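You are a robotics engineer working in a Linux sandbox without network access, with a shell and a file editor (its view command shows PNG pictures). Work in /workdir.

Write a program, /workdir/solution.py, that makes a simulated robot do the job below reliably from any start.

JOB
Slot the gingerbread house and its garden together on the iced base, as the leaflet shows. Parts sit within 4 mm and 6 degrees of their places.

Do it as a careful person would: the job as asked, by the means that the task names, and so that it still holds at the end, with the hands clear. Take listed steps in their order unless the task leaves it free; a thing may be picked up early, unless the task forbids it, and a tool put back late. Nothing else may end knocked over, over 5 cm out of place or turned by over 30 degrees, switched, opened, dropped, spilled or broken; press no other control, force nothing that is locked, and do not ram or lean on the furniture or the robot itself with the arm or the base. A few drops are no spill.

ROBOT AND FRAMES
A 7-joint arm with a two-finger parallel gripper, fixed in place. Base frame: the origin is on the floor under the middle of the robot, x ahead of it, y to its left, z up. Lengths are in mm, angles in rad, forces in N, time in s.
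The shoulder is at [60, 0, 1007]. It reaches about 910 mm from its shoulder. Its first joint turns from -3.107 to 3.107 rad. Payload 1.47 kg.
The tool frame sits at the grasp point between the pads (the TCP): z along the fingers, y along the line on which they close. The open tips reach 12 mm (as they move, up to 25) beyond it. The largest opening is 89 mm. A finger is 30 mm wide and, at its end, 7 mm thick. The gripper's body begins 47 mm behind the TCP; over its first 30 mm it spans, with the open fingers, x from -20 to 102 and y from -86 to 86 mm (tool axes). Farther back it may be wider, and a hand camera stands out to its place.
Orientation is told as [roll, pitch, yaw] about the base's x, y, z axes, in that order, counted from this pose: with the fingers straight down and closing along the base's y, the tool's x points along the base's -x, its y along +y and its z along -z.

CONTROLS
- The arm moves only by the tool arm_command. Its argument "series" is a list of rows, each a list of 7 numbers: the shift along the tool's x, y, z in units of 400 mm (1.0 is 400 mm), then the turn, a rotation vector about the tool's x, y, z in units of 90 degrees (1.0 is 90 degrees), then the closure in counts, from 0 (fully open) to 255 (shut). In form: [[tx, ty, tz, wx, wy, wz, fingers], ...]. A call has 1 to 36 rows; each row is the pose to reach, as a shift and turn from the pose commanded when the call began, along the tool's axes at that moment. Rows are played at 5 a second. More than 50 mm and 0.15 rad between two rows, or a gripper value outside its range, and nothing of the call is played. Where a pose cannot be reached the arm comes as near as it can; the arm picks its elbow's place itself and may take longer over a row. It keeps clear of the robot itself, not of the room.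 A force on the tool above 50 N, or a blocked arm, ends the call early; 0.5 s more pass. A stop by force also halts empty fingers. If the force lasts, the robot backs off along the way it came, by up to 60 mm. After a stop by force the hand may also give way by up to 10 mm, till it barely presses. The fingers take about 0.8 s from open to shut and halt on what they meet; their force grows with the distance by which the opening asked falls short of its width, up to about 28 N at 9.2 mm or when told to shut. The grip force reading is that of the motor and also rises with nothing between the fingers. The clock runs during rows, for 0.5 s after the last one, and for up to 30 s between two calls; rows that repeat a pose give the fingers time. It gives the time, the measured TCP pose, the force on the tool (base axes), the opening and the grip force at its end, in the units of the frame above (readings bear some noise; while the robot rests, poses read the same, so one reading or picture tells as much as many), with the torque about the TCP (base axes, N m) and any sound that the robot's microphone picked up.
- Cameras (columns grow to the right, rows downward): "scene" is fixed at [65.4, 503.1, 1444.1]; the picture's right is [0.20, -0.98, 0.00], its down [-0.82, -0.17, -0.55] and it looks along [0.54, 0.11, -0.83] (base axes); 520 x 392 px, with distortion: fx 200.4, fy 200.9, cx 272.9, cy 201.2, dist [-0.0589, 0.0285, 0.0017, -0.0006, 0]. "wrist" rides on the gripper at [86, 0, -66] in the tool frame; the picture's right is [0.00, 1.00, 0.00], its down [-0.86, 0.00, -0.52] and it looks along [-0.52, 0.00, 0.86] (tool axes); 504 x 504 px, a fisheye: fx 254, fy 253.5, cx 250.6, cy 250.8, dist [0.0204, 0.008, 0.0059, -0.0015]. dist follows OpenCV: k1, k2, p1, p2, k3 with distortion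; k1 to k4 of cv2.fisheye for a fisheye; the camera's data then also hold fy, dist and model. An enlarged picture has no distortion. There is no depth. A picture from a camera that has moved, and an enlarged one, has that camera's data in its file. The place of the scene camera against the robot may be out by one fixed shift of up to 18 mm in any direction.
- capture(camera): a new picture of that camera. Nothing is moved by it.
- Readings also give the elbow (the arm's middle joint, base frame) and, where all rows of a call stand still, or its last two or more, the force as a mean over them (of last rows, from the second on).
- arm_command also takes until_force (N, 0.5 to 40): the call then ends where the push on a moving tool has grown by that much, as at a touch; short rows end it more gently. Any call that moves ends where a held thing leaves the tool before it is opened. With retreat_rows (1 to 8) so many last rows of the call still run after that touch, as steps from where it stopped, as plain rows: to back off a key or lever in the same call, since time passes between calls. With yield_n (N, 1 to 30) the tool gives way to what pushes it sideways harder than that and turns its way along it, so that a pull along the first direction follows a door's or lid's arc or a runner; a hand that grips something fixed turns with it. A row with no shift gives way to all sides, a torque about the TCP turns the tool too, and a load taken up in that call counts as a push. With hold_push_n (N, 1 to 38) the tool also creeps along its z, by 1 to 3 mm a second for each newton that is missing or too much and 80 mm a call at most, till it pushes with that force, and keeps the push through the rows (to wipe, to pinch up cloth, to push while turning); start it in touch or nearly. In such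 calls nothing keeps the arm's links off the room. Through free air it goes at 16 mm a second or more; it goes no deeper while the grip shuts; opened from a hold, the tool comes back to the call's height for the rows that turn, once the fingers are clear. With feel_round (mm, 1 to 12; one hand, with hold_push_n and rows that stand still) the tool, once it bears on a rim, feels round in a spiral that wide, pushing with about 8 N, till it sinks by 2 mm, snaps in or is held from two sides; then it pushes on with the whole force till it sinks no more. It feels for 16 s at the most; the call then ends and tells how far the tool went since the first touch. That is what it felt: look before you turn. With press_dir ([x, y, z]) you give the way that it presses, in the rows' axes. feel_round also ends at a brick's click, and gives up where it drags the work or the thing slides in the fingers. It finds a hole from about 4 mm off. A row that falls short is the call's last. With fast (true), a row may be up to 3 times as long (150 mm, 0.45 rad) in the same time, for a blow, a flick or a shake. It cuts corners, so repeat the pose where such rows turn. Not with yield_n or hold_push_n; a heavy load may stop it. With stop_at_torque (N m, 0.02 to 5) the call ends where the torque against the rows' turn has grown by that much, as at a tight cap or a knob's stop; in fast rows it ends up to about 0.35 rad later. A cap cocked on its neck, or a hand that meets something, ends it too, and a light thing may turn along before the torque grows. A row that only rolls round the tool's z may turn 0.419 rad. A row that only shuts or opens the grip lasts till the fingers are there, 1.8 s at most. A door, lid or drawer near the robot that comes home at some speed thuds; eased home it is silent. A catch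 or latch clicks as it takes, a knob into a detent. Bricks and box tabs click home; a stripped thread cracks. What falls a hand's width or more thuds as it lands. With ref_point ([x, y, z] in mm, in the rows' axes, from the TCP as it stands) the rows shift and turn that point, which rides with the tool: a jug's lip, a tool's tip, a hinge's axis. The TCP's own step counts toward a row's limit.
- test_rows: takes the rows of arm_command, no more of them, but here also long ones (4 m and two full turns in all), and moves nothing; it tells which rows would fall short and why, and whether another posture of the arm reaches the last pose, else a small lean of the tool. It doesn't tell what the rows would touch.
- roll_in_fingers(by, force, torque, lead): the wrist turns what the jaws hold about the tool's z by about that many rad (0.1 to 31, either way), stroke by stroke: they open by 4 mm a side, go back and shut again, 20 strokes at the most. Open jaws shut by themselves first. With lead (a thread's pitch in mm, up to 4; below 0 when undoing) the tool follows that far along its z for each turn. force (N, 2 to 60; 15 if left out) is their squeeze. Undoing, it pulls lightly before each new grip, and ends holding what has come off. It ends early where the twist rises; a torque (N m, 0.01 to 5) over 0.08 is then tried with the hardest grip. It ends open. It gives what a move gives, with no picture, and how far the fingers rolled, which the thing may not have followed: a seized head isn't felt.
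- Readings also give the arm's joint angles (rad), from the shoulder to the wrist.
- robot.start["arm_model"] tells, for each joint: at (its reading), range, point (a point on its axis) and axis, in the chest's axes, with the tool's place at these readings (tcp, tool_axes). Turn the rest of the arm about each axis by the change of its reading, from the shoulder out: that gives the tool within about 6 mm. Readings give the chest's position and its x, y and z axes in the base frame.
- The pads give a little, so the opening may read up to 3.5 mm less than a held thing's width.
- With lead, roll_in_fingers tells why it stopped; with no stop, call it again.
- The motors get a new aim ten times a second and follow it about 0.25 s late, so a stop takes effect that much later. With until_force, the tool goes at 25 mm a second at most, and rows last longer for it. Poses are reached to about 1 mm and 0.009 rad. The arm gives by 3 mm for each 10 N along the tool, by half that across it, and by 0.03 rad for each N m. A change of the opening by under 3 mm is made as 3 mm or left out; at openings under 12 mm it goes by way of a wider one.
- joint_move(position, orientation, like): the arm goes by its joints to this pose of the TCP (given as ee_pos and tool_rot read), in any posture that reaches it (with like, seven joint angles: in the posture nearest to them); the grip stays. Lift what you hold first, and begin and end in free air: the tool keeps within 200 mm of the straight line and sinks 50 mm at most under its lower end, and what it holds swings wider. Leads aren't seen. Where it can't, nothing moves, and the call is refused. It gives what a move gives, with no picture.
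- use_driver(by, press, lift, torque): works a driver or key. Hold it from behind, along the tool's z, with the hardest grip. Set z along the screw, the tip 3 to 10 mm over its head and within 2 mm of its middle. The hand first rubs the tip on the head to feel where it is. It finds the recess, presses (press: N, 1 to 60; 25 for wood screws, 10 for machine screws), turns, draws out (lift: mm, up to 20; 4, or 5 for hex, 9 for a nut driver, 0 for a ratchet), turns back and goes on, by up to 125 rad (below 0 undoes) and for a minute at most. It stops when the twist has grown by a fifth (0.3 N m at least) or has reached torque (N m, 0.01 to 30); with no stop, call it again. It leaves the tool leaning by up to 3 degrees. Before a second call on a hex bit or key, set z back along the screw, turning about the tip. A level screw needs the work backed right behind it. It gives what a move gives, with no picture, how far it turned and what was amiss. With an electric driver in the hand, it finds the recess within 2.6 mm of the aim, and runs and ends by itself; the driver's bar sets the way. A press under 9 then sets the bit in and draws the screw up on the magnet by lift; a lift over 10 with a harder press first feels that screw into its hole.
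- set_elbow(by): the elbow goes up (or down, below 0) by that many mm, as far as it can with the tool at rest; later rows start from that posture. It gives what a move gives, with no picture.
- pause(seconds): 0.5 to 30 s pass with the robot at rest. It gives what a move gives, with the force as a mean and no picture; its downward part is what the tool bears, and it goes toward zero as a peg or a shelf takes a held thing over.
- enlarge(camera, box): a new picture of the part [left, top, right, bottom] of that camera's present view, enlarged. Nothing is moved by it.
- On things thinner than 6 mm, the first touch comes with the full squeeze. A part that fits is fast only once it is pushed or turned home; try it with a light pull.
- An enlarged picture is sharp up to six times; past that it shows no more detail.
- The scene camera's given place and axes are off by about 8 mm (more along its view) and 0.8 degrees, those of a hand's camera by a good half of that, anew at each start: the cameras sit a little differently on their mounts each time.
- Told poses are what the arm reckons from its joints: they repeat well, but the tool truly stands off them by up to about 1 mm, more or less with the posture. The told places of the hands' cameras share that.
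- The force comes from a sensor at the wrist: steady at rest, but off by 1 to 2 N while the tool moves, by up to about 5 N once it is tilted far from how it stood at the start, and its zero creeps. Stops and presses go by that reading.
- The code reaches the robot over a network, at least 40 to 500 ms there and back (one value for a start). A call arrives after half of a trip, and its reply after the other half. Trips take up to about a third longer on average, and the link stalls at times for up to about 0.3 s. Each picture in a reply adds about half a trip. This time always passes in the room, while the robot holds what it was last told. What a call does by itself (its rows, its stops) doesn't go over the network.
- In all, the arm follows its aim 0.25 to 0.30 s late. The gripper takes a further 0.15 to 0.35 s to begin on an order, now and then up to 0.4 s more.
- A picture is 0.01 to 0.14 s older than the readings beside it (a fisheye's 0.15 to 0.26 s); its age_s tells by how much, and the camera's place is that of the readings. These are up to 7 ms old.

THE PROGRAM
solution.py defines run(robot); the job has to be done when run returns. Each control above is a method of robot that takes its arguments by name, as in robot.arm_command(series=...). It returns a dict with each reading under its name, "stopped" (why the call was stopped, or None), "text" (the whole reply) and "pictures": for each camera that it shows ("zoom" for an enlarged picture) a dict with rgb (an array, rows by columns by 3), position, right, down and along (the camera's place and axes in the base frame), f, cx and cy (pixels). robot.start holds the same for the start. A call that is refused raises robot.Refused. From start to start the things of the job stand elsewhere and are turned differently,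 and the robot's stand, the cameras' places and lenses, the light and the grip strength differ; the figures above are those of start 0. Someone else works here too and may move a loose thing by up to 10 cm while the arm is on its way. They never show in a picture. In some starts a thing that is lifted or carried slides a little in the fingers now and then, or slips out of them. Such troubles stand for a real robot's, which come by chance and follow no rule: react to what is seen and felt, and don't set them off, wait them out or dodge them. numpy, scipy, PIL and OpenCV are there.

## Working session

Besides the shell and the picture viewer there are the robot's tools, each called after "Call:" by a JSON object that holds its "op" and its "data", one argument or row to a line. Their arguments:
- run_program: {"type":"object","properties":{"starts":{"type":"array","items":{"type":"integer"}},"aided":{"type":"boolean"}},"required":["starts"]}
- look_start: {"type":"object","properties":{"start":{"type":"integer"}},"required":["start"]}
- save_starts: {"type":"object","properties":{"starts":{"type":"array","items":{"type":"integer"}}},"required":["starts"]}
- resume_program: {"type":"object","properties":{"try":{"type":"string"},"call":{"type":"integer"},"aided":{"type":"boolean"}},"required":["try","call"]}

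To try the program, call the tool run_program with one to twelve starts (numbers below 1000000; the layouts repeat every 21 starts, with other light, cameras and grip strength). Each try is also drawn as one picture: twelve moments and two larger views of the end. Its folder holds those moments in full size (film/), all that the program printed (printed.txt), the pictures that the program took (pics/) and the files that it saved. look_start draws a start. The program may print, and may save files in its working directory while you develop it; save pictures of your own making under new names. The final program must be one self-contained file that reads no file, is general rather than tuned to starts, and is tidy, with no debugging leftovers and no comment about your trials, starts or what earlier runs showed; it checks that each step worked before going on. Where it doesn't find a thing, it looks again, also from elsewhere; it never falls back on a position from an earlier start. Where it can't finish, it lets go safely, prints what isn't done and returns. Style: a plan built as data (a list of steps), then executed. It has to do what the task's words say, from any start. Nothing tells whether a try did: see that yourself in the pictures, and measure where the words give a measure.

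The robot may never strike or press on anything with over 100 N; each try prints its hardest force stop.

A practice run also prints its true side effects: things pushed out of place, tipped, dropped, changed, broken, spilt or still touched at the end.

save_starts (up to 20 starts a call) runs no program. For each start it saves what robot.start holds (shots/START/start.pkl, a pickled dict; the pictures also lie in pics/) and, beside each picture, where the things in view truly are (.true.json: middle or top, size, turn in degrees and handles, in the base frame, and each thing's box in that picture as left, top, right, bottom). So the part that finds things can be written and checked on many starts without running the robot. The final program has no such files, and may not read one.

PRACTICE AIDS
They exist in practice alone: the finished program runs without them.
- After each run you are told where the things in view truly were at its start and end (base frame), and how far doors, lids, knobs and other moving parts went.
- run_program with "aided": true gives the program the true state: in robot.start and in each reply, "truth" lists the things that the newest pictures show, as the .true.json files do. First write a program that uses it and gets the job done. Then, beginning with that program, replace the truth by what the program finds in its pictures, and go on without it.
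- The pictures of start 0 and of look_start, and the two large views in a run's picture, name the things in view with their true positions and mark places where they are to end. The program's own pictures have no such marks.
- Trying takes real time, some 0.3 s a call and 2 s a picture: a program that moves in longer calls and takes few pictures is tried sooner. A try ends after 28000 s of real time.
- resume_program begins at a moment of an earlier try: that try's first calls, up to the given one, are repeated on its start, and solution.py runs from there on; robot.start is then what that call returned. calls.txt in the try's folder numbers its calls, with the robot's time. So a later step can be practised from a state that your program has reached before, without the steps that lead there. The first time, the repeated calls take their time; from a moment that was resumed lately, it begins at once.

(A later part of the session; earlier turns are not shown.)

```bash
cd /workdir; cat src/45_search.py src/50_arm.py
```

```text
# ---------------------------------------------------------------------------------------------
# Finding things from afar by their colours
# ---------------------------------------------------------------------------------------------

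TABLE_HEIGHT = 740.0
CELL = 4.0
MAP = np.stack(np.meshgrid(np.arange(-350, 1150, CELL), np.arange(-900, 1100, CELL), indexing="ij"), -1)


def plane(height):
    return np.concatenate([MAP, np.full(MAP.shape[:2] + (1,), height)], -1)


def marks(colour, weight, points, height=0.0, frame=np.eye(4)):
    """Points of a thing, counted from the table, that should show a colour (or not, by the weight)."""
    points = np.array(points, float)
    if points.shape[1] == 2:
        points = np.c_[points, np.zeros(len(points))]
    return [(colour, weight / len(points), point) for point in carry(shift(z=height) @ frame, points)]


def both_sides(points):
    return list(points) + [(-point[0], *point[1:]) for point in points if point[0]]


BASE_BLANKS = both_sides([(0, 40), (20, 25), (20, 55), (80, 20), (80, 70), (115, 15), (65, -30), (65, -60),
                          (20, -80), (0, 97), (120, -68)]) + [(112, 70)]
BASE_MARKS = (marks(INK, 1.6, both_sides([(45, y) for y in (-8, 20, 40, 60, 88)] + [(0, 0), (25, 0), (0, 80), (25, 80)]
                                         + [(x, -94) for x in (52, 78, 104)] + [(102, -35), (92, -35), (102, -45)]
                                         + [(0, -32 - 21 * k) for k in range(4)]) + [(-112, 70)], BOARD)
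              + marks(INK, -1.6, BASE_BLANKS, BOARD) + marks(WHITE, 0.3, BASE_BLANKS, BOARD))
RACK_MARKS = (marks(BROWN, 0.3, both_sides([(x, y, 60) for x in (40, 66, 92) for y in (0, -60)]), 0)
              + marks(BROWN, 0.15, both_sides([(x, -180, 35) for x in (45, 66, 87)]))
              + marks(DARK_GREEN, 0.3, [(x + dx, -120, 35) for x in (-100, -34) for dx in (-10, 10)])
              + marks(LIGHT_GREEN, 0.3, [(x + dx, -120, 35) for x in (100, 34) for dx in (-10, 10)])
              + marks(WHITE, 0.1, both_sides([(0, -180), (60, -240), (115, -240), (120, -200)]), BOARD))
TRAY_MARKS = (marks(MINT, 0.6, both_sides([(125, y) for y in (70, 0, -80, -150, -205)] + [(0, 70), (0, 0), (60, -205)]),
                    BOARD)
              + marks(MINT, -0.6, both_sides([(150, y) for y in (60, -70, -200)] + [(90, 98), (90, -234)]), BOARD)
              + marks(MINT, -0.4, both_sides(list(product((30, 98), (-48, 0, 48)))), BOARD)
              + marks(BROWN, 0.4, both_sides(list(product((64,), (-54, -24, 24, 54)))), BOARD + THICK))
LEAFLET_BLANKS = [(-100, 65), (-95, 35), (25, 65), (55, 45), (185, 50), (185, 20), (175, 285), (-165, 248), (190, 240),
                  (125, 235), (-105, 145), (-50, 145), (30, 20)]
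LEAFLET_MARKS = (marks(INK, 1.6, [(x, 287) for x in range(-185, 100, 40)]
                       + [(-78, 232), (0, 228), (83, 232), (181, 205), (-152, 145), (-78, 112), (7, 145), (88, 145),
                          (173, 150), (-155, 55), (-30, 68), (-35, 55), (108, 62), (132, 62)], frame=LEANING)
                 + marks(INK, -1.6, LEAFLET_BLANKS, frame=LEANING) + marks(WHITE, 0.3, LEAFLET_BLANKS, frame=LEANING))


def colour_map(view, colour, height, ink_width):
    """How much each cell of a level plane shows a colour, and whether it is in view."""
    places = view.project(plane(height))
    pixels = view.sample(places)
    if colour == INK:
        brightness = pixels.min(-1)
        paper = cv2.morphologyEx(brightness, cv2.MORPH_CLOSE, np.ones((int(ink_width / CELL),) * 2))
        like = (1 - brightness / (paper + 0.02)) * ramp(paper, 0.35, 0.55)
    else:
        like = likeness(colour, pixels)
    seen = view.shows(places) & (view.sample(places, view.cover([view.hand], 2)) == 0)
    return np.float32([like * seen, seen])


def vote(views, pattern, table, ink_width=24.0, blur=3.0):
    """The spot on the table where a pattern of marks fits the views best, and how well."""
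    maps, rim, best = {}, 85, (-np.inf, None)
    for colour, z in {(colour, round(point[2] / 10) * 10) for colour, _, point in pattern}:
        like, seen = sum(colour_map(view, colour, table + z, ink_width) for view in views)
        maps[colour, z] = np.pad(cv2.GaussianBlur(like / np.maximum(seen, 1), None, blur / CELL), rim)
    rows, columns = MAP.shape[:2]
    for yaw in np.arange(0, 360, 3) * DEG:
        score = np.zeros((rows, columns), np.float32)
        cells = np.round(carry(turn(Z, yaw), [point for _, _, point in pattern])[:, :2] / CELL).astype(int) + rim
        for (colour, weight, point), (i, j) in zip(pattern, cells):
            score += np.float32(weight) * maps[colour, round(point[2] / 10) * 10][i:i + rows, j:j + columns]
        if score.max() > best[0]:
            best = score.max(), spot(*MAP[np.unravel_index(score.argmax(), score.shape)], table, yaw)
    return best


def corners_and_curves(view, hidden, height):
    """How much each cell of a level plane shows edges that run in several directions, and whether it is in view."""
    places = view.project(plane(height))
    seen = cv2.erode(np.uint8(view.shows(places, 8) & (view.sample(places, hidden) == 0)), np.ones((3, 3)))
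    slopes = np.array(np.gradient(np.log(view.sample(places) + 0.15), axis=(0, 1)))
    along, across = slopes * (seen / np.maximum(np.sqrt((slopes ** 2).sum((0, 3))) / 0.35, 1))[..., None]
    a, b, c, seen = (cv2.GaussianBlur(np.float32(image), None, 14 / CELL) for image in
                     ((along * along).sum(2), (along * across).sum(2), (across * across).sum(2), seen))
    return np.array([np.sqrt(np.maximum((a + c) / 2 - np.hypot((a - c) / 2, b), 0)), seen])


@lru_cache(maxsize=None)
def skin_of(shape):
    """Points spread over the skin of a shape, with their normals and colours."""
    points = np.random.default_rng(0).uniform(shape.low - 1, shape.high + 1, (60000, 3))
    points = points[np.abs(shape.distance(points)) < 0.4][:160]
    nearest = np.argmin([solid.distance(points, 3) + 0.3 * (solid.colour == PLAIN) for solid in shape.solids], 0)
    colours = np.array([solid.colour for solid in shape.solids])[nearest]
    slopes = [shape.distance(points + step) - shape.distance(points - step) for step in 0.6 * np.eye(3)]
    return np.float32(points), np.float32(unit(np.stack(slopes, -1))), np.minimum(colours, WHITE)


class Sheet:
    """What a view shows round a point: a lost part's colours, where nothing known explains them, and borders."""

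    CELL, HALF = 1.5, 110

    def __init__(self, view, shape, near, known):
        eye = view.pose[:3, 3]
        sight, self.distance = unit(near - eye), np.linalg.norm(near - eye)
        right = unit(np.cross(sight, view.pose[:3, 1]))
        self.frame, self.shape = pose(np.c_[right, np.cross(sight, right), sight], eye), shape
        steps = np.arange(-self.HALF, self.HALF + 1) * self.CELL
        points = carry(self.frame, np.stack(np.meshgrid(steps, steps, self.distance, indexing="ij"), -1)[:, :, 0])
        places = view.project(points)
        depth, expected = (column.reshape(len(steps), -1) for column in view.trace(points.reshape(-1, 3), known))
        seen = view.shows(places, 6) & (view.sample(places, view.cover([view.hand], 2)) == 0)
        seen[[0, -1]] = seen[:, [0, -1]] = False
        self.depth = np.float32(minimum_filter(depth * (unit(points - eye) @ sight), 3) + 3)
        pixels = view.sample(places, cv2.GaussianBlur(view.pixels, None, 1))
        self.evidence = np.zeros((WHITE + 1,) + seen.shape, np.float32)
        for colour in set(skin_of(shape)[2]) - {WHITE}:
            like = grey_closing(likeness(colour, pixels), 4)
            like -= grey_opening(np.maximum(like, ~seen), int(2 * shape.radius / self.CELL))
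            explained = maximum_filter(np.isin(expected, (colour, PLAIN)), 3)
            self.evidence[colour] = np.clip(2 * like - 1, shape.gloss - 1, np.where(explained, 0.15, 1)) * seen
        slopes = np.array(np.gradient(np.log(pixels + 0.1), axis=(0, 1)))
        strength = np.sqrt((slopes ** 2).sum((0, 3))) + 1e-6
        square = np.linalg.norm(np.tensordot(circle(1, count=16)[:8], slopes, 1), axis=3) / strength
        borders = np.float32(ramp(strength, 0.03, 0.3) * square ** 6 * seen)
        self.borders = borders - uniform_filter(borders, (1, 9, 9))

    def cells(self, points):
        """Where points in the sheet's frame are seen, and whether they are in the open."""
        cells = points[..., :2] * (self.distance / self.CELL / np.maximum(points[..., 2:], 1)) + (self.HALF + 0.5)
        i, j = np.moveaxis(cells.astype(int).clip(0, 2 * self.HALF), -1, 0)
        return i, j, points[..., 2] < self.depth[i, j]

    def speaks_for(self, points):
        i, j, clear = self.cells(carry(inverse(self.frame), points))
        return self.evidence[list(set(skin_of(self.shape)[2]) - {WHITE})].max(0)[i, j] * clear

    def agreement(self, poses):
        """How well the part, at each of the poses, shows its colours and has borders along its outline."""
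        points, normals, colours = skin_of(self.shape)
        poses = np.float32(inverse(self.frame) @ poses)
        points, normals = carry_many(poses, points), normals @ poses[:, :3, :3].transpose(0, 2, 1)
        facing = -(normals @ np.float32(unit(points[:, 0]))[..., None])[..., 0]
        sectors = np.round(np.arctan2(normals[..., 1], normals[..., 0]) * (8 / np.pi)).astype(int) % 8
        i, j, clear = self.cells(points)
        return (clear * (self.evidence[colours, i, j] * np.maximum(facing, 0)
                         + 2 * self.borders[sectors, i, j] * np.maximum(1 - 3 * np.abs(facing), 0))).mean(1)


def likely_poses(sheets, kind, near, floors):
    """The poses of a part that best explain the sheets: some at rest on one of the floors, and some turned any way."""
    rng, shape, count = np.random.default_rng(0), kind.shape, 20000
    middle = shift(*shape.centre)
    cloud = rng.uniform((*near[:2] - 150, floors[0]), (*near[:2] + 150, floors[0] + 150), (10 * count, 3))
    says = np.array([sheet.speaks_for(cloud) for sheet in sheets], float)
    coloured = np.exp(2.5 * says.sum(0)) * (says.max(0) > 0) + 1e-9
    close = np.exp(-np.sum((cloud - near) ** 2, 1) / 25 ** 2)
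    seeds = rng.choice(cloud, count, p=0.75 * coloured / coloured.sum() + 0.25 * close / close.sum())
    level = rng.choice([spot(0, 0, floor, yaw * DEG) @ stood(shape, rest)
                        for floor, yaw, rest in product(floors, range(0, 360, 5), kind.rests)], count)
    askew = np.tile(np.eye(4), (count, 1, 1))
    askew[:, :3, :3] = Rotation.from_quat(rng.normal(size=(count, 4))).as_matrix()

    def scores(poses):
        return sum(sheet.agreement(poses @ inverse(middle)) for sheet in sheets)

    found = []
    for poses, free, wanted in ((level, np.array([1, 1, 0, 0, 0, 1]), 4), (askew, np.ones(6), 5)):
        touching = carry_many(poses, rng.choice(skin_of(shape)[0], (count, 1)))[:, 0]
        poses[:, :3, 3] += (seeds - touching) * free[:3]
        poses = poses @ middle
        poses = poses[np.argsort(-scores(poses))[:200]]
        for size in np.geomspace(1, 0.1, 14):
            steps = rng.normal(size=(len(poses), 24, 6)) * free * size * freedom(0.15 * shape.radius, 14)
            steps[:, 0] = 0
            tries = poses[:, None].repeat(24, 1)
            tries[..., :3, :3] = (Rotation.from_rotvec(steps[..., 3:].reshape(-1, 3)).as_matrix().reshape(-1, 24, 3, 3)
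                                  @ tries[..., :3, :3])
            tries[..., :3, 3] += steps[..., :3]
            poses = tries[np.arange(len(poses)), scores(tries.reshape(-1, 4, 4)).reshape(-1, 24).argmax(1)]
        best = []
        for T in poses[np.argsort(-scores(poses))] @ inverse(middle):
            outline = carry(T, shape.points[::10])
            if all(shape.distance(carry(inverse(other), outline), 20).max() > 0.15 * shape.radius for other in best):
                best.append(T)
            if len(best) == wanted:
                break
        found += best
    return found


def grey_gains(pixels):
    """The gains that make the bright, pale ones among these pixels grey."""
    pixels = pixels.reshape(-1, 3).astype(float)
    pale = pixels[(pixels.max(1) < 250) & (np.ptp(pixels, axis=1) < 0.3 * pixels.max(1))]
    if len(pale) < 20:
        return np.ones(3)
    bright = pale[pale.sum(1) >= np.percentile(pale.sum(1), 70)]
    colour = np.median(bright / bright.mean(1, keepdims=True), axis=0)
    return colour.mean() / colour


# ---------------------------------------------------------------------------------------------
# The arm
# ---------------------------------------------------------------------------------------------

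FINGERS_DOWN = pose(np.diag([-1.0, 1.0, -1.0]))


class Trouble(Exception):
    """A step didn't go as planned."""


class Kinematics:
    """Forward and inverse kinematics, for many postures at once."""

    def __init__(self, start):
        model = start["arm_model"]
        chest = pose(np.array(start["chest axes"]).T, start["chest position"])
        self.zero = np.array(model["at"])
        self.low, self.high = np.array(model["range"]).T + [[0.15], [-0.15]]
        self.low[0], self.high[0] = -2.3, 2.3
        self.points = carry(chest, model["point"])
        self.axes = unit(np.array(model["axis"]) @ chest[:3, :3].T)
        self.tool = pose(Rotation.from_matrix(chest[:3, :3] @ np.array(model["tool_axes"]).T).as_matrix(),
                         carry(chest, model["tcp"]))

    def forward(self, joints):
        turns = Rotation.from_rotvec((self.axes * (joints - self.zero)[..., None]).reshape(-1, 3))
        turns = turns.as_matrix().reshape(-1, 7, 3, 3)
        R, t = np.tile(np.eye(3), (len(joints), 1, 1)), np.zeros((len(joints), 3))
        points, axes = [], []
        for k in range(7):
            points.append(R @ self.points[k] + t)
            axes.append(R @ self.axes[k])
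            R = R @ turns[:, k]
            t = points[-1] - R @ self.points[k]
        return R @ self.tool[:3, 3] + t, R @ self.tool[:3, :3], np.stack(points, 1), np.stack(axes, 1)

    def solve(self, poses, joints):
        """Postures for the poses, found from the given ones, and by how much each misses."""
        for k in range(30):
            tcp, axes_of_tool, points, axes = self.forward(joints)
            turns = Rotation.from_matrix(poses[:, :3, :3] @ axes_of_tool.transpose(0, 2, 1)).as_rotvec()
            error = np.concatenate([poses[:, :3, 3] - tcp, 200 * turns], 1)
            miss = np.linalg.norm(error, axis=1)
            loose = ((joints > self.low) & (joints < self.high)) | (k % 4 == 0)
            J = np.concatenate([np.cross(axes, tcp[:, None] - points), 200 * axes], 2)
            J *= (loose * (1, 1, 0.3, 1, 1, 1, 1))[..., None]
            damped = J.transpose(0, 2, 1) @ J + (20 + 5 * miss)[:, None, None] * np.eye(6)
            step = (J @ np.linalg.solve(damped, error[..., None]))[..., 0] * (1, 1, 0.3, 1, 1, 1, 1)
            step *= np.minimum(1, 0.6 / (np.abs(step).max(1, keepdims=True) + 1e-9))
            joints = np.clip(joints + step, self.low, self.high)
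        return joints, miss

    def outward(self, point):
        return unit((point - self.points[1]) * (1, 1, 0))

    def swivel(self, joints):
        """How far the elbow is swung away from its highest place."""
        shoulder, elbow, wrist = self.forward(joints[None])[2][0, 1::2]
        upright, arm = (unit(np.cross(wrist - shoulder, v)) for v in (Z, elbow - shoulder))
        return np.arccos(np.clip(upright @ arm, -1, 1))

    def stretch(self, poses):
        """How far the wrist has to be from the shoulder, at least, for each pose."""
        wrist = carry(inverse(self.tool), self.points[5])
        shoulder = ((self.points[1] - poses[..., :3, 3])[..., None, :] @ poses[..., :3, :3])[..., 0, :]
        return np.hypot(np.linalg.norm(shoulder[..., :2], axis=-1) - np.hypot(*wrist[:2]), shoulder[..., 2] - wrist[2])

    def strain(self, poses):
        """What it costs to reach that far: infinite where out of reach."""
        stretch = self.stretch(poses)
        return np.where(stretch < 642, 4 * ramp(stretch, 610, 645) ** 2, np.inf)

    def postures(self, poses):
        """The elbow-up posture for each pose, and how awkward it is: infinite where out of reach."""
        poses = np.reshape(poses, (-1, 4, 4))
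        seeds = np.tile([0, 0.3, 0, 1.6, 0, 1.2, 0], (len(poses), 3, 1))
        seeds[..., 0] = bearing(self.outward(poses[:, :3, 3]).T)[:, None]
        seeds[..., 6] = (-2.1, 0, 2.1)
        joints, miss = self.solve(poses.repeat(3, 0), seeds.reshape(-1, 7))
        awkward = (2 * ramp(np.abs(joints[:, 6]), 2.5, 2.9) + 3 * ramp(-joints[:, 5], -0.6, -0.2)
                   + 2 * ramp(np.abs(joints[:, 4]), 1.0, 2.0) + joints[:, 2] ** 2)
        awkward = np.where(miss < 2, awkward, np.inf).reshape(-1, 3) + self.strain(poses)[:, None]
        return joints.reshape(-1, 3, 7)[np.arange(len(poses)), awkward.argmin(1)], awkward.min(1)


def tool_turn(yaw, lean=0.0, towards=0.0):
    """The tool with its camera side to the bearing yaw and its fingers leaning towards another."""
    return turn((np.sin(towards), -np.cos(towards), 0), lean) @ turn(Z, yaw + np.pi) @ FINGERS_DOWN


def yaw_and_lean(T):
    """Splits the tool's turn into a yaw and a lean that follows it, as a rotation vector."""
    lean = unit(np.cross(-Z, T[:3, 2])) * np.arccos(np.clip(-T[2, 2], -1, 1))
    return bearing((turn(lean, -1) @ T)[:3, 0]), lean


def steps_through(poses, step, swing):
    """The poses after the first, filled in and thinned out to even steps of at most that size."""
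    moves = np.array([between(A, B) for A, B in zip(poses, poses[1:])])
    sizes = np.maximum(np.linalg.norm(moves[:, :3], axis=1) / step, np.linalg.norm(moves[:, 3:], axis=1) / swing)
    ends = np.cumsum(sizes + 1e-9)
    steps = []
    for along in np.linspace(0, ends[-1], int(np.ceil(ends[-1])) + 1)[1:]:
        k = min(np.searchsorted(ends, along), len(ends) - 1)
        steps.append(poses[k] @ twist(moves[k] * (1 - (ends[k] - along) / (sizes[k] + 1e-9))))
    return steps


class Arm:
    """Commands the robot and keeps its latest readings.

    Rows count from the pose last commanded, about which the readings scatter. That pose, the aim,
    is reckoned from the rows sent and from the mean of the readings since the last long move. The
    hand camera's pictures tell the tool's pose a little differently, and all poses go by them.
    """

    def __init__(self, robot):
        self.robot, self.kinematics, self.tool = robot, Kinematics(robot.start), Frame(np.eye(4))
        self.offset = np.eye(4)
        self.take(robot.start)
        self.closure = self.counts(self.opening)

    @property
    def pose(self):
        return self.tool.local

    def take(self, reply, aim=None):
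        angles, position = reply["tool_rot"], reply["ee_pos"]
        self.reading = pose(Rotation.from_euler("xyz", angles).as_matrix(), position) @ FINGERS_DOWN
        self.tool.local = self.reading @ self.offset
        self.wrench = np.array([reply["ft_force"], 1000 * np.array(reply["ft_torque"])])
        self.joints, self.opening = np.array(reply["joint angles"]), reply["gripper_width"]
        self.stopped, self.holds = reply.get("stopped"), reply["grip_force"] > 1 and self.opening > 3
        if aim is None or self.stopped or apart(aim, self.aim)[0] > 20 or apart(aim, self.pose)[0] > 2:
            self.aim, self.readings = self.pose, 1
        else:
            self.readings = min(self.readings + 1, 4)
            self.aim = aim @ twist(between(aim, self.pose) / self.readings)

    def sighted(self, T):
        """Takes up the tool's pose as a picture tells it."""
        offset = inverse(self.reading) @ T
        self.aim, self.offset, self.tool.local = self.aim @ inverse(self.offset) @ offset, offset, T

    @staticmethod
    def counts(opening):
        return int(np.interp(opening, [0, 22.4, 30, 47.3, 88.8], [255, 190, 170, 120, 0]))

    def send(self, poses, **options):
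        """One call with a row for each pose. Tells whether nothing stopped it."""
        scale = np.r_[[400] * 3, [np.pi / 2] * 3]
        rows = [(between(self.aim, T) / scale).tolist() + [self.closure] for T in poses]
        self.take(self.robot.arm_command(series=rows, **options), poses[-1])
        return not self.stopped

    def follow(self, poses, step=36.0, swing=0.12, **options):
        """Goes through the poses and comes to rest. Tells whether it got to the last one."""
        poses = list(poses)
        while poses:
            poses = steps_through([self.aim] + poses, step, swing)
            far = [apart(self.aim, T)[1] > 2.6 or apart(self.aim, T)[0] > 395 for T in poses[:34]] + [True]
            rows, poses = poses[:far.index(True)], poses[far.index(True):]
            if not self.send(rows + rows[-1:] * (0 if poses else 2), **options):
                return False
            if apart(self.pose, rows[-1])[0] > 8:
                return False
        return True

    def settle(self, T, away):
        """Goes to a pose close by. The arm ignores tiny steps, so it comes to it from a little way off."""
        aside = shift(*(2.5 * away)) @ T @ turn(T[:3, :3].T @ away, 1.25 * DEG)
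        return self.send(steps_through([self.aim, aside], 8, 0.05) + [aside, T, T, T])

    def fingers(self, opening):
        self.closure = self.counts(opening)
        aim, readings = self.aim, self.readings
        if self.send([aim]):
            self.aim, self.readings = aim, readings

    def raise_elbow(self):
        try:
            self.take(self.robot.set_elbow(by=300))
        except self.robot.Refused:
            pass

    def jump(self, T, joints):
        """Goes to the pose by the joints. Tells whether it got there."""
        angles = Rotation.from_matrix((T @ FINGERS_DOWN)[:3, :3]).as_euler("xyz")
        try:
            self.take(self.robot.joint_move(position=T[:3, 3].tolist(), orientation=angles.tolist(),
                                            like=joints.tolist()))
        except self.robot.Refused:
            return False
        return apart(self.pose, T)[0] < 5

    def sweep(self, start, goal, windings):
        """Poses round the robot from the start to the goal, with whole turns added to the tool's yaw."""
        centre = self.kinematics.points[1] * (1, 1, 0)
        ends = []
        for T in (start, goal):
            x, y, z = T[:3, 3] - centre
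            yaw, lean = yaw_and_lean(T)
            ends.append([np.hypot(x, y), np.arctan2(y, x), z, yaw, *lean])
        ends[1][3] = ends[0][3] + wrap(ends[1][3] - ends[0][3]) + 2 * np.pi * windings
        return [spot(*(centre + (radius * np.cos(angle), radius * np.sin(angle), z))) @ turn(lean, 1) @ tool_turn(yaw)
                for radius, angle, z, yaw, *lean in np.linspace(*ends, 25)]

    def windings(self, goal, joints):
        """The whole turns to add to the tool's yaw, so that the wrist ends as in that posture."""
        tcp, axes, _, _ = self.kinematics.forward(np.linspace(self.joints, joints, 30))
        yaws = np.unwrap([yaw_and_lean(pose(R, p))[0] for R, p in zip(axes, tcp)])
        return round((yaws[-1] - yaws[0] - wrap(yaw_and_lean(goal)[0] - yaw_and_lean(self.pose)[0])) / (2 * np.pi))
```

```bash
cd /workdir; cat src/60_plan.py src/65_grips.py
```

```text
# ---------------------------------------------------------------------------------------------
# The plan
# ---------------------------------------------------------------------------------------------

# A pinch: the point between the pads, the line on which they close, the width, and what it costs.
# One that skims takes a part that lies flat, with the pads' corners just over the ground.
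Pinch = namedtuple("Pinch", "point axis width cost skims", defaults=(0, False))
Step = namedtuple("Step", "kind label place entry board stock")

AS_IS = (np.eye(4),)
EITHER_WAY = (np.eye(4), turn(Z, np.pi))
ON_A_FACE = (UPRIGHT, UPRIGHT.T)
ON_AN_END = (turn(Y, np.pi / 2), turn(Y, -np.pi / 2))
FIRMLY = 8.0


class Kind:
    """What is alike in the parts of one kind.

    rests: how it may be turned where it lies on level ground
    stances: how it may be turned where it is stood in a spare slot, to be gripped anew
    squeeze: how far past its width the fingers are told to close, for gingerbread dents
    window: by how much it may miss its place, along its x and y, and still go in
    slack, wobble: how far it can shift, and turn about its axes, where it stands in stock
    sway: by how many degrees it may be tilted when it hasn't gone in right
    """

    def __init__(self, shape, symmetries, pinches, rests=ON_A_FACE, stances=(), squeeze=4.6, window=(0.8, 0.5),
                 slack=2, wobble=(4, 0.05, 2), sway=4):
        self.shape, self.symmetries, self.pinches = shape, symmetries, pinches
        self.rests, self.stances, self.squeeze, self.window = rests, stances, squeeze, window
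        self.play, self.misfit = freedom((slack, slack, 0.05), wobble), freedom(2, (sway, sway, 4))


class Place(Frame):
    """Where a part is set, along z. The stance is its pose there.

    entry: how far over the place it first meets what takes it, or 0 where it is just set down
    """

    def __init__(self, T, board, entry, window=(2, 2), stance=np.eye(4)):
        self.put(T, board)
        self.entry, self.window, self.stance = entry, np.array(window), stance

    def goal(self, offset=(0, 0), level=0.0):
        return self.pose @ shift(*offset, level) @ self.stance


class Part(Body):
    """A part of the kit, with the step that puts it in its place."""

    def __init__(self, step, local, parent=None):
        super().__init__(step.label, step.kind.shape, local, parent)
        self.kind, self.step = step.kind, step

    @property
    def middle(self):
        return carry(self.pose, self.shape.centre)

    def error(self, base):
        """How far the part's middle is from its place, and by what angle it is turned from it."""
        middle = shift(*self.shape.centre)
        return min((apart(base.pose @ self.step.place @ T @ middle, self.pose @ middle) for T in self.kind.symmetries),
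                   key=lambda error: error[1])


class Hold(Frame):
    """Where a part is pinched: y across the pads, and z towards what is up at the part's goal."""

    def __init__(self, tool, part, transfer, origin):
        up = unit((transfer.place.goal() @ transfer.grip)[2, :3] * (1, 0, 1))
        tip = fingertip(transfer.width)
        pads = np.array(list(product(range(-15, 16), [transfer.width / 2], tip - np.arange(20))))
        gaps = part.shape.distance(carry(transfer.grip, pads), 20)
        super().__init__(pose(np.c_[np.cross(Y, up), Y, up], pads[gaps < gaps.min() + 1].mean(0) * (1, 0, 1)), tool)
        self.first, self.width, self.origin, self.place = self.local, transfer.width, origin, transfer.place
        self.flat = transfer.width < THICK + 3 and abs(transfer.grip[1, 1]) > 0.9
        part.local, part.parent = inverse(transfer.grip @ self.local), self

    def play(self, slid):
        """How far the part may be off in the fingers. The pads keep a flat one parallel."""
        aside = 0.15 if self.flat else 2
        return freedom((1.5, 0.4, 4 if slid else 0.02), (aside, 2 if slid or not self.flat else 0.02, aside))

    def likeliest(self):
        return self.first @ twist(between(self.first, self.local) * ((1, 0, 1, 0, 1, 0) if self.flat else 1))


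def by_faces(shape, width=THICK, pitch=5):
    """Pinches across the faces of a flat part."""
    points = np.array(list(product(np.arange(-60, 61, pitch), [0], np.arange(2, 108, 3))), float)
    return [Pinch(point, Y, width) for point in points[shape.distance(points, 9) < 8]]


def by_edges(width, xs, zs, degrees=0, cost=3):
    """Pinches across the edges of a flat part, on a line that slopes down to its +x by that angle."""
    return [Pinch(np.array([x, 0.0, z]), turn(Y, degrees * DEG)[:3, 0], width, cost, True) for x, z in product(xs, zs)]


def round_about(heights, width, angles=range(0, 180, 15), cost=0):
    """Pinches across the z axis of a round part."""
    return [Pinch(Z * z, turn(Z, angle * DEG)[:3, 0], width, cost) for z in heights for angle in angles]


TREE_TIPS = by_edges(54, [0], [12]) + by_edges(45.4, [0], [31]) + by_edges(34.8, [0], [49])
GABLE_TABS = by_edges(13, [39.1], [83.4], 40) + by_edges(13, [-39.1], [83.4], -40)

WALLS = Kind(WALL, EITHER_WAY, by_faces(WALL) + by_edges(62, (-50, -25, 0, 25, 50), [31], 90), stances=ON_AN_END)
DOORS = Kind(DOOR, EITHER_WAY, by_faces(DOOR) + by_edges(30, [0], (15, 25, 31)), stances=AS_IS, squeeze=FIRMLY)
GABLES = Kind(GABLE, EITHER_WAY, by_faces(GABLE) + GABLE_TABS)
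SNOWMEN = Kind(SNOWMAN, AS_IS, round_about([38], 22.6, range(-30, 31, 15)) + round_about([16.5], 30),
               AS_IS + (turn(X, 98 * DEG),), squeeze=FIRMLY, window=(0.65, 0.65), wobble=0.3)
ROOFS = Kind(ROOF, EITHER_WAY, round_about([13], 18, [0]) + round_about([13], 18, range(15, 180, 15), 3), AS_IS,
             squeeze=2.4, window=(2, 0.8), wobble=(0.05, 0.05, 4))
CHIMNEYS = Kind(CHIMNEY, EITHER_WAY, round_about([30], 31.2, [0]) + round_about([30], 27.2, [90]),
                AS_IS + ON_A_FACE + ON_AN_END + (turn(X, np.pi),), squeeze=3, window=(2, 2), wobble=(0.05, 0.05, 4), sway=0.3)
DARK_TREES = Kind(DARK_TREE, EITHER_WAY, by_faces(DARK_TREE) + TREE_TIPS, stances=AS_IS)
LIGHT_TREES = Kind(LIGHT_TREE, EITHER_WAY, by_faces(LIGHT_TREE) + TREE_TIPS, stances=AS_IS)
CANES = Kind(CANE, AS_IS, by_faces(CANE, 8) + by_edges(8, [0], (25, 33)) + by_edges(26, [9], [52]), squeeze=FIRMLY,
             window=(0.45, 0.45), slack=0.5, wobble=(1.5, 0.5, 10))
FENCES = Kind(FENCE, EITHER_WAY, by_faces(FENCE) + by_edges(70, [0], (15, 26)) + by_edges(36.4, (-28, 0, 28), [18.2], 90),
              stances=ON_AN_END)


def in_slot(x, y, degrees=0):
    return spot(x, y, -DEPTH, degrees * DEG)


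def in_stock(x, y):
    return shift(x, y, -STOCK_DEPTH)


def in_hole(x, y):
    return shift(x, y, -STOCK_DEPTH - 1) @ turn(Y, 2 * DEG)


def on_slope(side):
    return shift(35.8 * side, 40, 69.8) @ turn(Y, SLOPE * side)


# The leaflet's steps. Places are in the base's frame, the entry is how far over its place a part
# first meets what takes it, and the stock is where the kit holds the part.
PLAN = [
    Step(WALLS, "left side wall", in_slot(-45, 40, 90), DEPTH, "rack", in_stock(66, -60)),
    Step(WALLS, "right side wall", in_slot(45, 40, 90), DEPTH, "rack", in_stock(-66, -60)),
    Step(DOORS, "door", in_slot(0, -12), DEPTH, "rack", in_stock(0, -235)),
    Step(GABLES, "back gable", in_slot(0, 80), 62, "rack", in_stock(66, 0)),
    Step(GABLES, "front gable", in_slot(0, 0), 62, "rack", in_stock(-66, 0)),
    Step(SNOWMEN, "snowman", in_slot(-112, 70), DEPTH, None, None),
    Step(ROOFS, "left roof panel", on_slope(-1), 11, "tray", shift(-64)),
    Step(ROOFS, "right roof panel", on_slope(1), 11, "tray", shift(64)),
    Step(CHIMNEYS, "chimney", shift(0, 40, 96.9), 0, "tray", shift(0, -177)),
    Step(DARK_TREES, "left dark tree half", in_slot(-102, -35), DEPTH, "rack", in_stock(-34, -120)),
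    Step(DARK_TREES, "right dark tree half", in_slot(102, -35), DEPTH, "rack", in_stock(-100, -120)),
    Step(LIGHT_TREES, "left light tree half", in_slot(-102, -35, 90), 66, "rack", in_stock(34, -120)),
    Step(LIGHT_TREES, "right light tree half", in_slot(102, -35, 90), 66, "rack", in_stock(100, -120)),
    Step(CANES, "left candy cane", in_slot(-34, -58, 180), DEPTH, "tray", in_hole(-95.7, -113)),
    Step(CANES, "right candy cane", in_slot(34, -58), DEPTH, "tray", in_hole(-35.7, -113)),
    Step(FENCES, "left fence", in_slot(-78, -94), DEPTH, "rack", in_stock(66, -180)),
    Step(FENCES, "right fence", in_slot(78, -94), DEPTH, "rack", in_stock(-66, -180)),
]

SPARE_SLOTS = [step.place for step in PLAN if step.kind is FENCES]


# ---------------------------------------------------------------------------------------------
# Choosing a grip
# ---------------------------------------------------------------------------------------------

# A transfer: the tool's pose on the part, the part's width there, and the place to which it is to go.
Transfer = namedtuple("Transfer", "grip width place cost")

STANDOFF = 45.0
PAD = 15.0


def gap_for(width):
    """The opening with which the fingers pass a part of that width."""
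    return int(min(89, width + 10))


def grip_costs(shape, poses, pinch):
    """How poorly the pads hold a shape from each of the tool's poses: infinite where they can't."""
    cell, width = 1.5 if pinch.skims else 3, pinch.width
    pads = np.array(list(product(np.arange(cell / 2 - PAD, PAD, cell), (-0.5, 0.5), -np.arange(cell / 3, 38, cell))))
    points = pads * (1, width, 1) + Z * fingertip(width)
    touched = carry_many(poses, points)
    gaps = shape.distance(touched)
    touch = (gaps < 1.0) * (1 if pinch.skims else ramp(-pads[:, 2], -1, 12))
    area = cell ** 2 * np.minimum(touch[:, pads[:, 1] < 0].sum(1), touch[:, pads[:, 1] > 0].sum(1))
    share = touch / (touch.sum(1, keepdims=True) + 1e-9)
    lever = np.abs((share * touched[..., 0]).sum(1) - shape.points[:, 0].mean())
    part = carry_many(np.linalg.inv(poses), shape.points[::8])
    unfit = (hand(gap_for(width))[1].distance(part).min(1) < 1) | (gaps.min(1) < -0.6) | (area < 4 * cell)
    return (2 * np.log(900 / np.clip(area, 1, 900)) + lever / 20 + np.abs(share @ points[:, 0]) / 15
            + 1.5 * ramp(-part[..., 0].mean(1), 0, 15) + np.where(unfit, np.inf, 0))


def approaches(shape, pinch):
    """The tool's poses, in the part's frame, that make the pinch."""
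    point, axis, width = pinch[:3]
    if pinch.skims:
        frames = [pose(np.c_[np.cross(side * axis, down), side * axis, down], point + (shape.high[1] - 0.5 + more) * down)
                  for side in (1, -1) for down in (Y, -Y) for more in (0, 5)]
        leans = [shift(x) @ turn(Y, angle * DEG) @ shift(np.sign(angle) * PAD)
                 for angle in range(-65, 66, 5) if abs(angle) > 10 for x in (-2, 0, 2)]
        moves = leans + [shift(x) for x in (-10.5, -5, 0, 5, 10.5)]
    else:
        across = unit(np.cross(axis, -Z if abs(axis[2]) < 0.9 else X))
        frames = [pose(np.c_[side * across, side * axis, np.cross(across, axis)], point) for side in (1, -1)]
        bites = [(0, 12)] if width < 10 else list(product((-10, -5, 0, 5, 10), (2, 5, 8, 12, 16, 20)))
        moves = [turn(Y, angle * DEG) @ shift(-offset, 0, bite) for angle in range(0, 360, 10) for offset, bite in bites]
    return (np.array(frames)[:, None] @ np.array(moves) @ shift(z=-fingertip(width))).reshape(-1, 4, 4)


@lru_cache(maxsize=None)
def grips_of(kind):
    """Every way to hold a part: the tool's poses in the part's frame, the widths and the costs."""
    found = []
    for pinch in kind.pinches:
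        poses = approaches(kind.shape, pinch)
        costs = pinch.cost + grip_costs(kind.shape, poses, pinch)
        found.append([column[costs < np.inf] for column in (poses, np.full(len(poses), float(pinch.width)), costs)])
    return [np.concatenate(column) for column in zip(*found)]


def lean_of(poses):
    return np.arccos(np.clip(-poses[..., 2, 2], -1, 1))


def leaning(poses):
    """What it costs to lean the hand so."""
    return np.where(lean_of(poses) < 66 * DEG, (lean_of(poses) / (32 * DEG)) ** 2, np.inf)


def crowding(room):
    """What it costs to pass things with so little room."""
    return np.where(room < 1.5, np.inf, 3 * ramp(-room, -6, -1.5) ** 2)


def stubbing(poses, width, bodies, least):
    """Infinite where a fingertip would have less than that room as it closes on that width."""
    corners = np.array(list(product((-PAD, 0, PAD), (-1, 1), (0, -10))))
    tips = carry_many(poses, np.concatenate([corners * (1, opening / 2 + 4, 1) + Z * fingertip(opening)
                                             for opening in (width, gap_for(width))]))
    middle, stubbed = tips.mean((0, 1)), np.zeros(len(poses), bool)
    for body in bodies:
        if body.shape.distance(carry(inverse(body.pose), [middle]), 200)[0] < 200:
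            stubbed |= body.shape.distance(carry(inverse(body.pose), tips), 2).min(1) < least
    return np.where(stubbed, np.inf, 0)


def choose_transfer(kinematics, part, places, scenery):
    """The best grip that takes the part from where it is to one of the places, or None.

    At a part that lies loose the fingertips may all but touch the ground.
    """
    grips, widths, own_costs = grips_of(part.kind)
    others, alone = [body for body in scenery if body is not part], [Body("", part.shape, np.eye(4))]
    best = Transfer(None, None, None, np.inf)
    for place, width in product(places, np.unique(widths)):
        fingers = hand(gap_for(width))[1]
        ends, loose = (part.pose, place.goal()), (part.parent is None, place.parent is None)
        raised = (shift(z=25) @ part.pose, place.goal(level=place.entry + 10))
        eased = [shift(z=3 * lies) @ T for T, lies in zip(ends, loose)]
        quick = [lambda g: sum(leaning(T @ g) for T in ends),
                 lambda g: sum(np.maximum(kinematics.strain(T @ g), kinematics.strain(U @ g))
                               for T, U in zip(ends, raised))]
        quick += [lambda g, T=T, lies=lies: stubbing(T @ g, width, others, 0 if lies else 1.5)
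                  for T, lies in zip(ends, loose)]
        thorough = [lambda g: crowding(3 * clearance(fingers, g, alone, 2))]
        thorough += [lambda g, T=T: crowding(clearance(fingers, T @ g, others, 6)) for T in eased]
        thorough += [lambda g, T=T: kinematics.postures(T @ g)[1] - kinematics.strain(T @ g) for T in ends]
        thorough += [lambda g, T=T, back=back: crowding(2 * clearance(fingers, T @ g @ shift(z=-back), others, 3))
                     for T in ends for back in (STANDOFF / 2, STANDOFF)]
        costs = own_costs.copy()

        def sift(rest, checks):
            for check in checks:
                if len(rest):
                    costs[rest] += check(grips[rest])
                    rest = rest[costs[rest] < best.cost]
            return rest[np.argsort(costs[rest])]

        hopeful = sift(np.flatnonzero((widths == width) & (costs < best.cost)), quick)[:1500]
        for batch in np.array_split(hopeful, len(hopeful) // 25 + 1):
            for k in sift(batch[costs[batch] < best.cost], thorough)[:1]:
                best = Transfer(grips[k], width, place, costs[k])
    return best if best.cost < np.inf else None


class Planner:
    """Chooses where a part goes next: to its place or, where no grip suits both ends, somewhere on the way."""

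    DETOUR = 5.0

    def __init__(self, scene):
        self.scene, self.base, self.kinematics = scene, scene.base, scene.mover.kinematics

    def best(self, part, places):
        others = [body for body in self.scene.bodies if body is not part]
        return choose_transfer(self.kinematics, part, places, others)

    def is_free(self, part, place):
        others = [other for other in self.scene.parts if other is not part and other in self.scene.bodies]
        return clearance(part.shape, place.goal(), others, 4)[0] > 3

    def own_places(self, part, turns):
        step = part.step
        return [Place(self.base.pose @ step.place @ T, self.base, step.entry, part.kind.window) for T in turns]

    def spare_places(self, part):
        """Where the part can stand to be gripped anew: in a spare slot, or turned round in its own hole."""
        if part.kind in (SNOWMEN, CANES):
            places = self.own_places(part, [turn(Z, angle * DEG) for angle in range(30, 360, 30)])
        else:
            places = [Place(self.base.pose @ slot @ T, self.base, DEPTH, (4, 0.5), stood(part.shape, stance))
                      for slot, T, stance in product(SPARE_SLOTS, EITHER_WAY, part.kind.stances)]
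        return [place for place in places if self.is_free(part, place)]

    def onward(self, part):
        """The best transfer to the part's place or to a spare one."""
        direct = self.best(part, self.own_places(part, part.kind.symmetries))
        if part.parent is None and not (direct and direct.cost < self.DETOUR):
            spare = self.best(part, self.spare_places(part))
            if spare and not (direct and direct.cost < spare.cost + self.DETOUR):
                return spare
        return direct

    def clearings(self, part):
        """Points on the boards with room for the part, the roomiest first."""
        others = [body for body in self.scene.bodies if body is not part and isinstance(body, Part)]
        points = np.concatenate([carry(board.pose, [
            (x, y, 0) for x, y in product(*np.linspace(board.shape.low + 40, board.shape.high - 40, 9).T[:2])])
            for board in self.scene.boards.values()])
        room = np.min([body.shape.distance(carry(inverse(body.pose), points + 5 * Z), 20)
                       + ramp(np.linalg.norm(points - body.middle, axis=1) - body.shape.radius, 0, 100) * 100
                       for body in others], 0)
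        score = room - 0.1 * np.linalg.norm(points - part.middle, axis=1) - 0.3 * np.abs(
            np.linalg.norm(points[:, :2] - self.kinematics.points[1, :2], axis=1) - 480)
        chosen = []
        for point in points[np.argsort(-score)]:
            if all(np.linalg.norm(point - other) > 70 for other in chosen):
                chosen.append(point)
        return chosen[:6]

    def aside(self, part):
        """A transfer that lays the part down somewhere clear, so that it can go on from there."""
        fallback = None
        for point, rest in product(self.clearings(part), part.kind.rests):
            inward = bearing(-self.kinematics.outward(point))
            top = rest[:3, 0 if part.kind is WALLS else 2]
            for angle in (0, 30, -30, 60, -60, 90, -90, 180):
                place = Place(spot(*point, inward - bearing(top) + angle * DEG), None, 0, stance=stood(part.shape, rest))
                transfer = self.is_free(part, place) and self.best(part, [place])
                if transfer and self.would_go_on(part, place):
                    return transfer
                fallback = fallback or transfer
        return fallback

    def would_go_on(self, part, place):
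        before = part.local, part.parent
        part.put(place.goal())
        transfer = self.onward(part)
        part.local, part.parent = before
        return transfer is not None

    def next_transfer(self, part):
        transfer = self.onward(part) or self.aside(part)
        if not transfer:
            raise Trouble(f"no grip suits the {part.name}")
        return transfer
```

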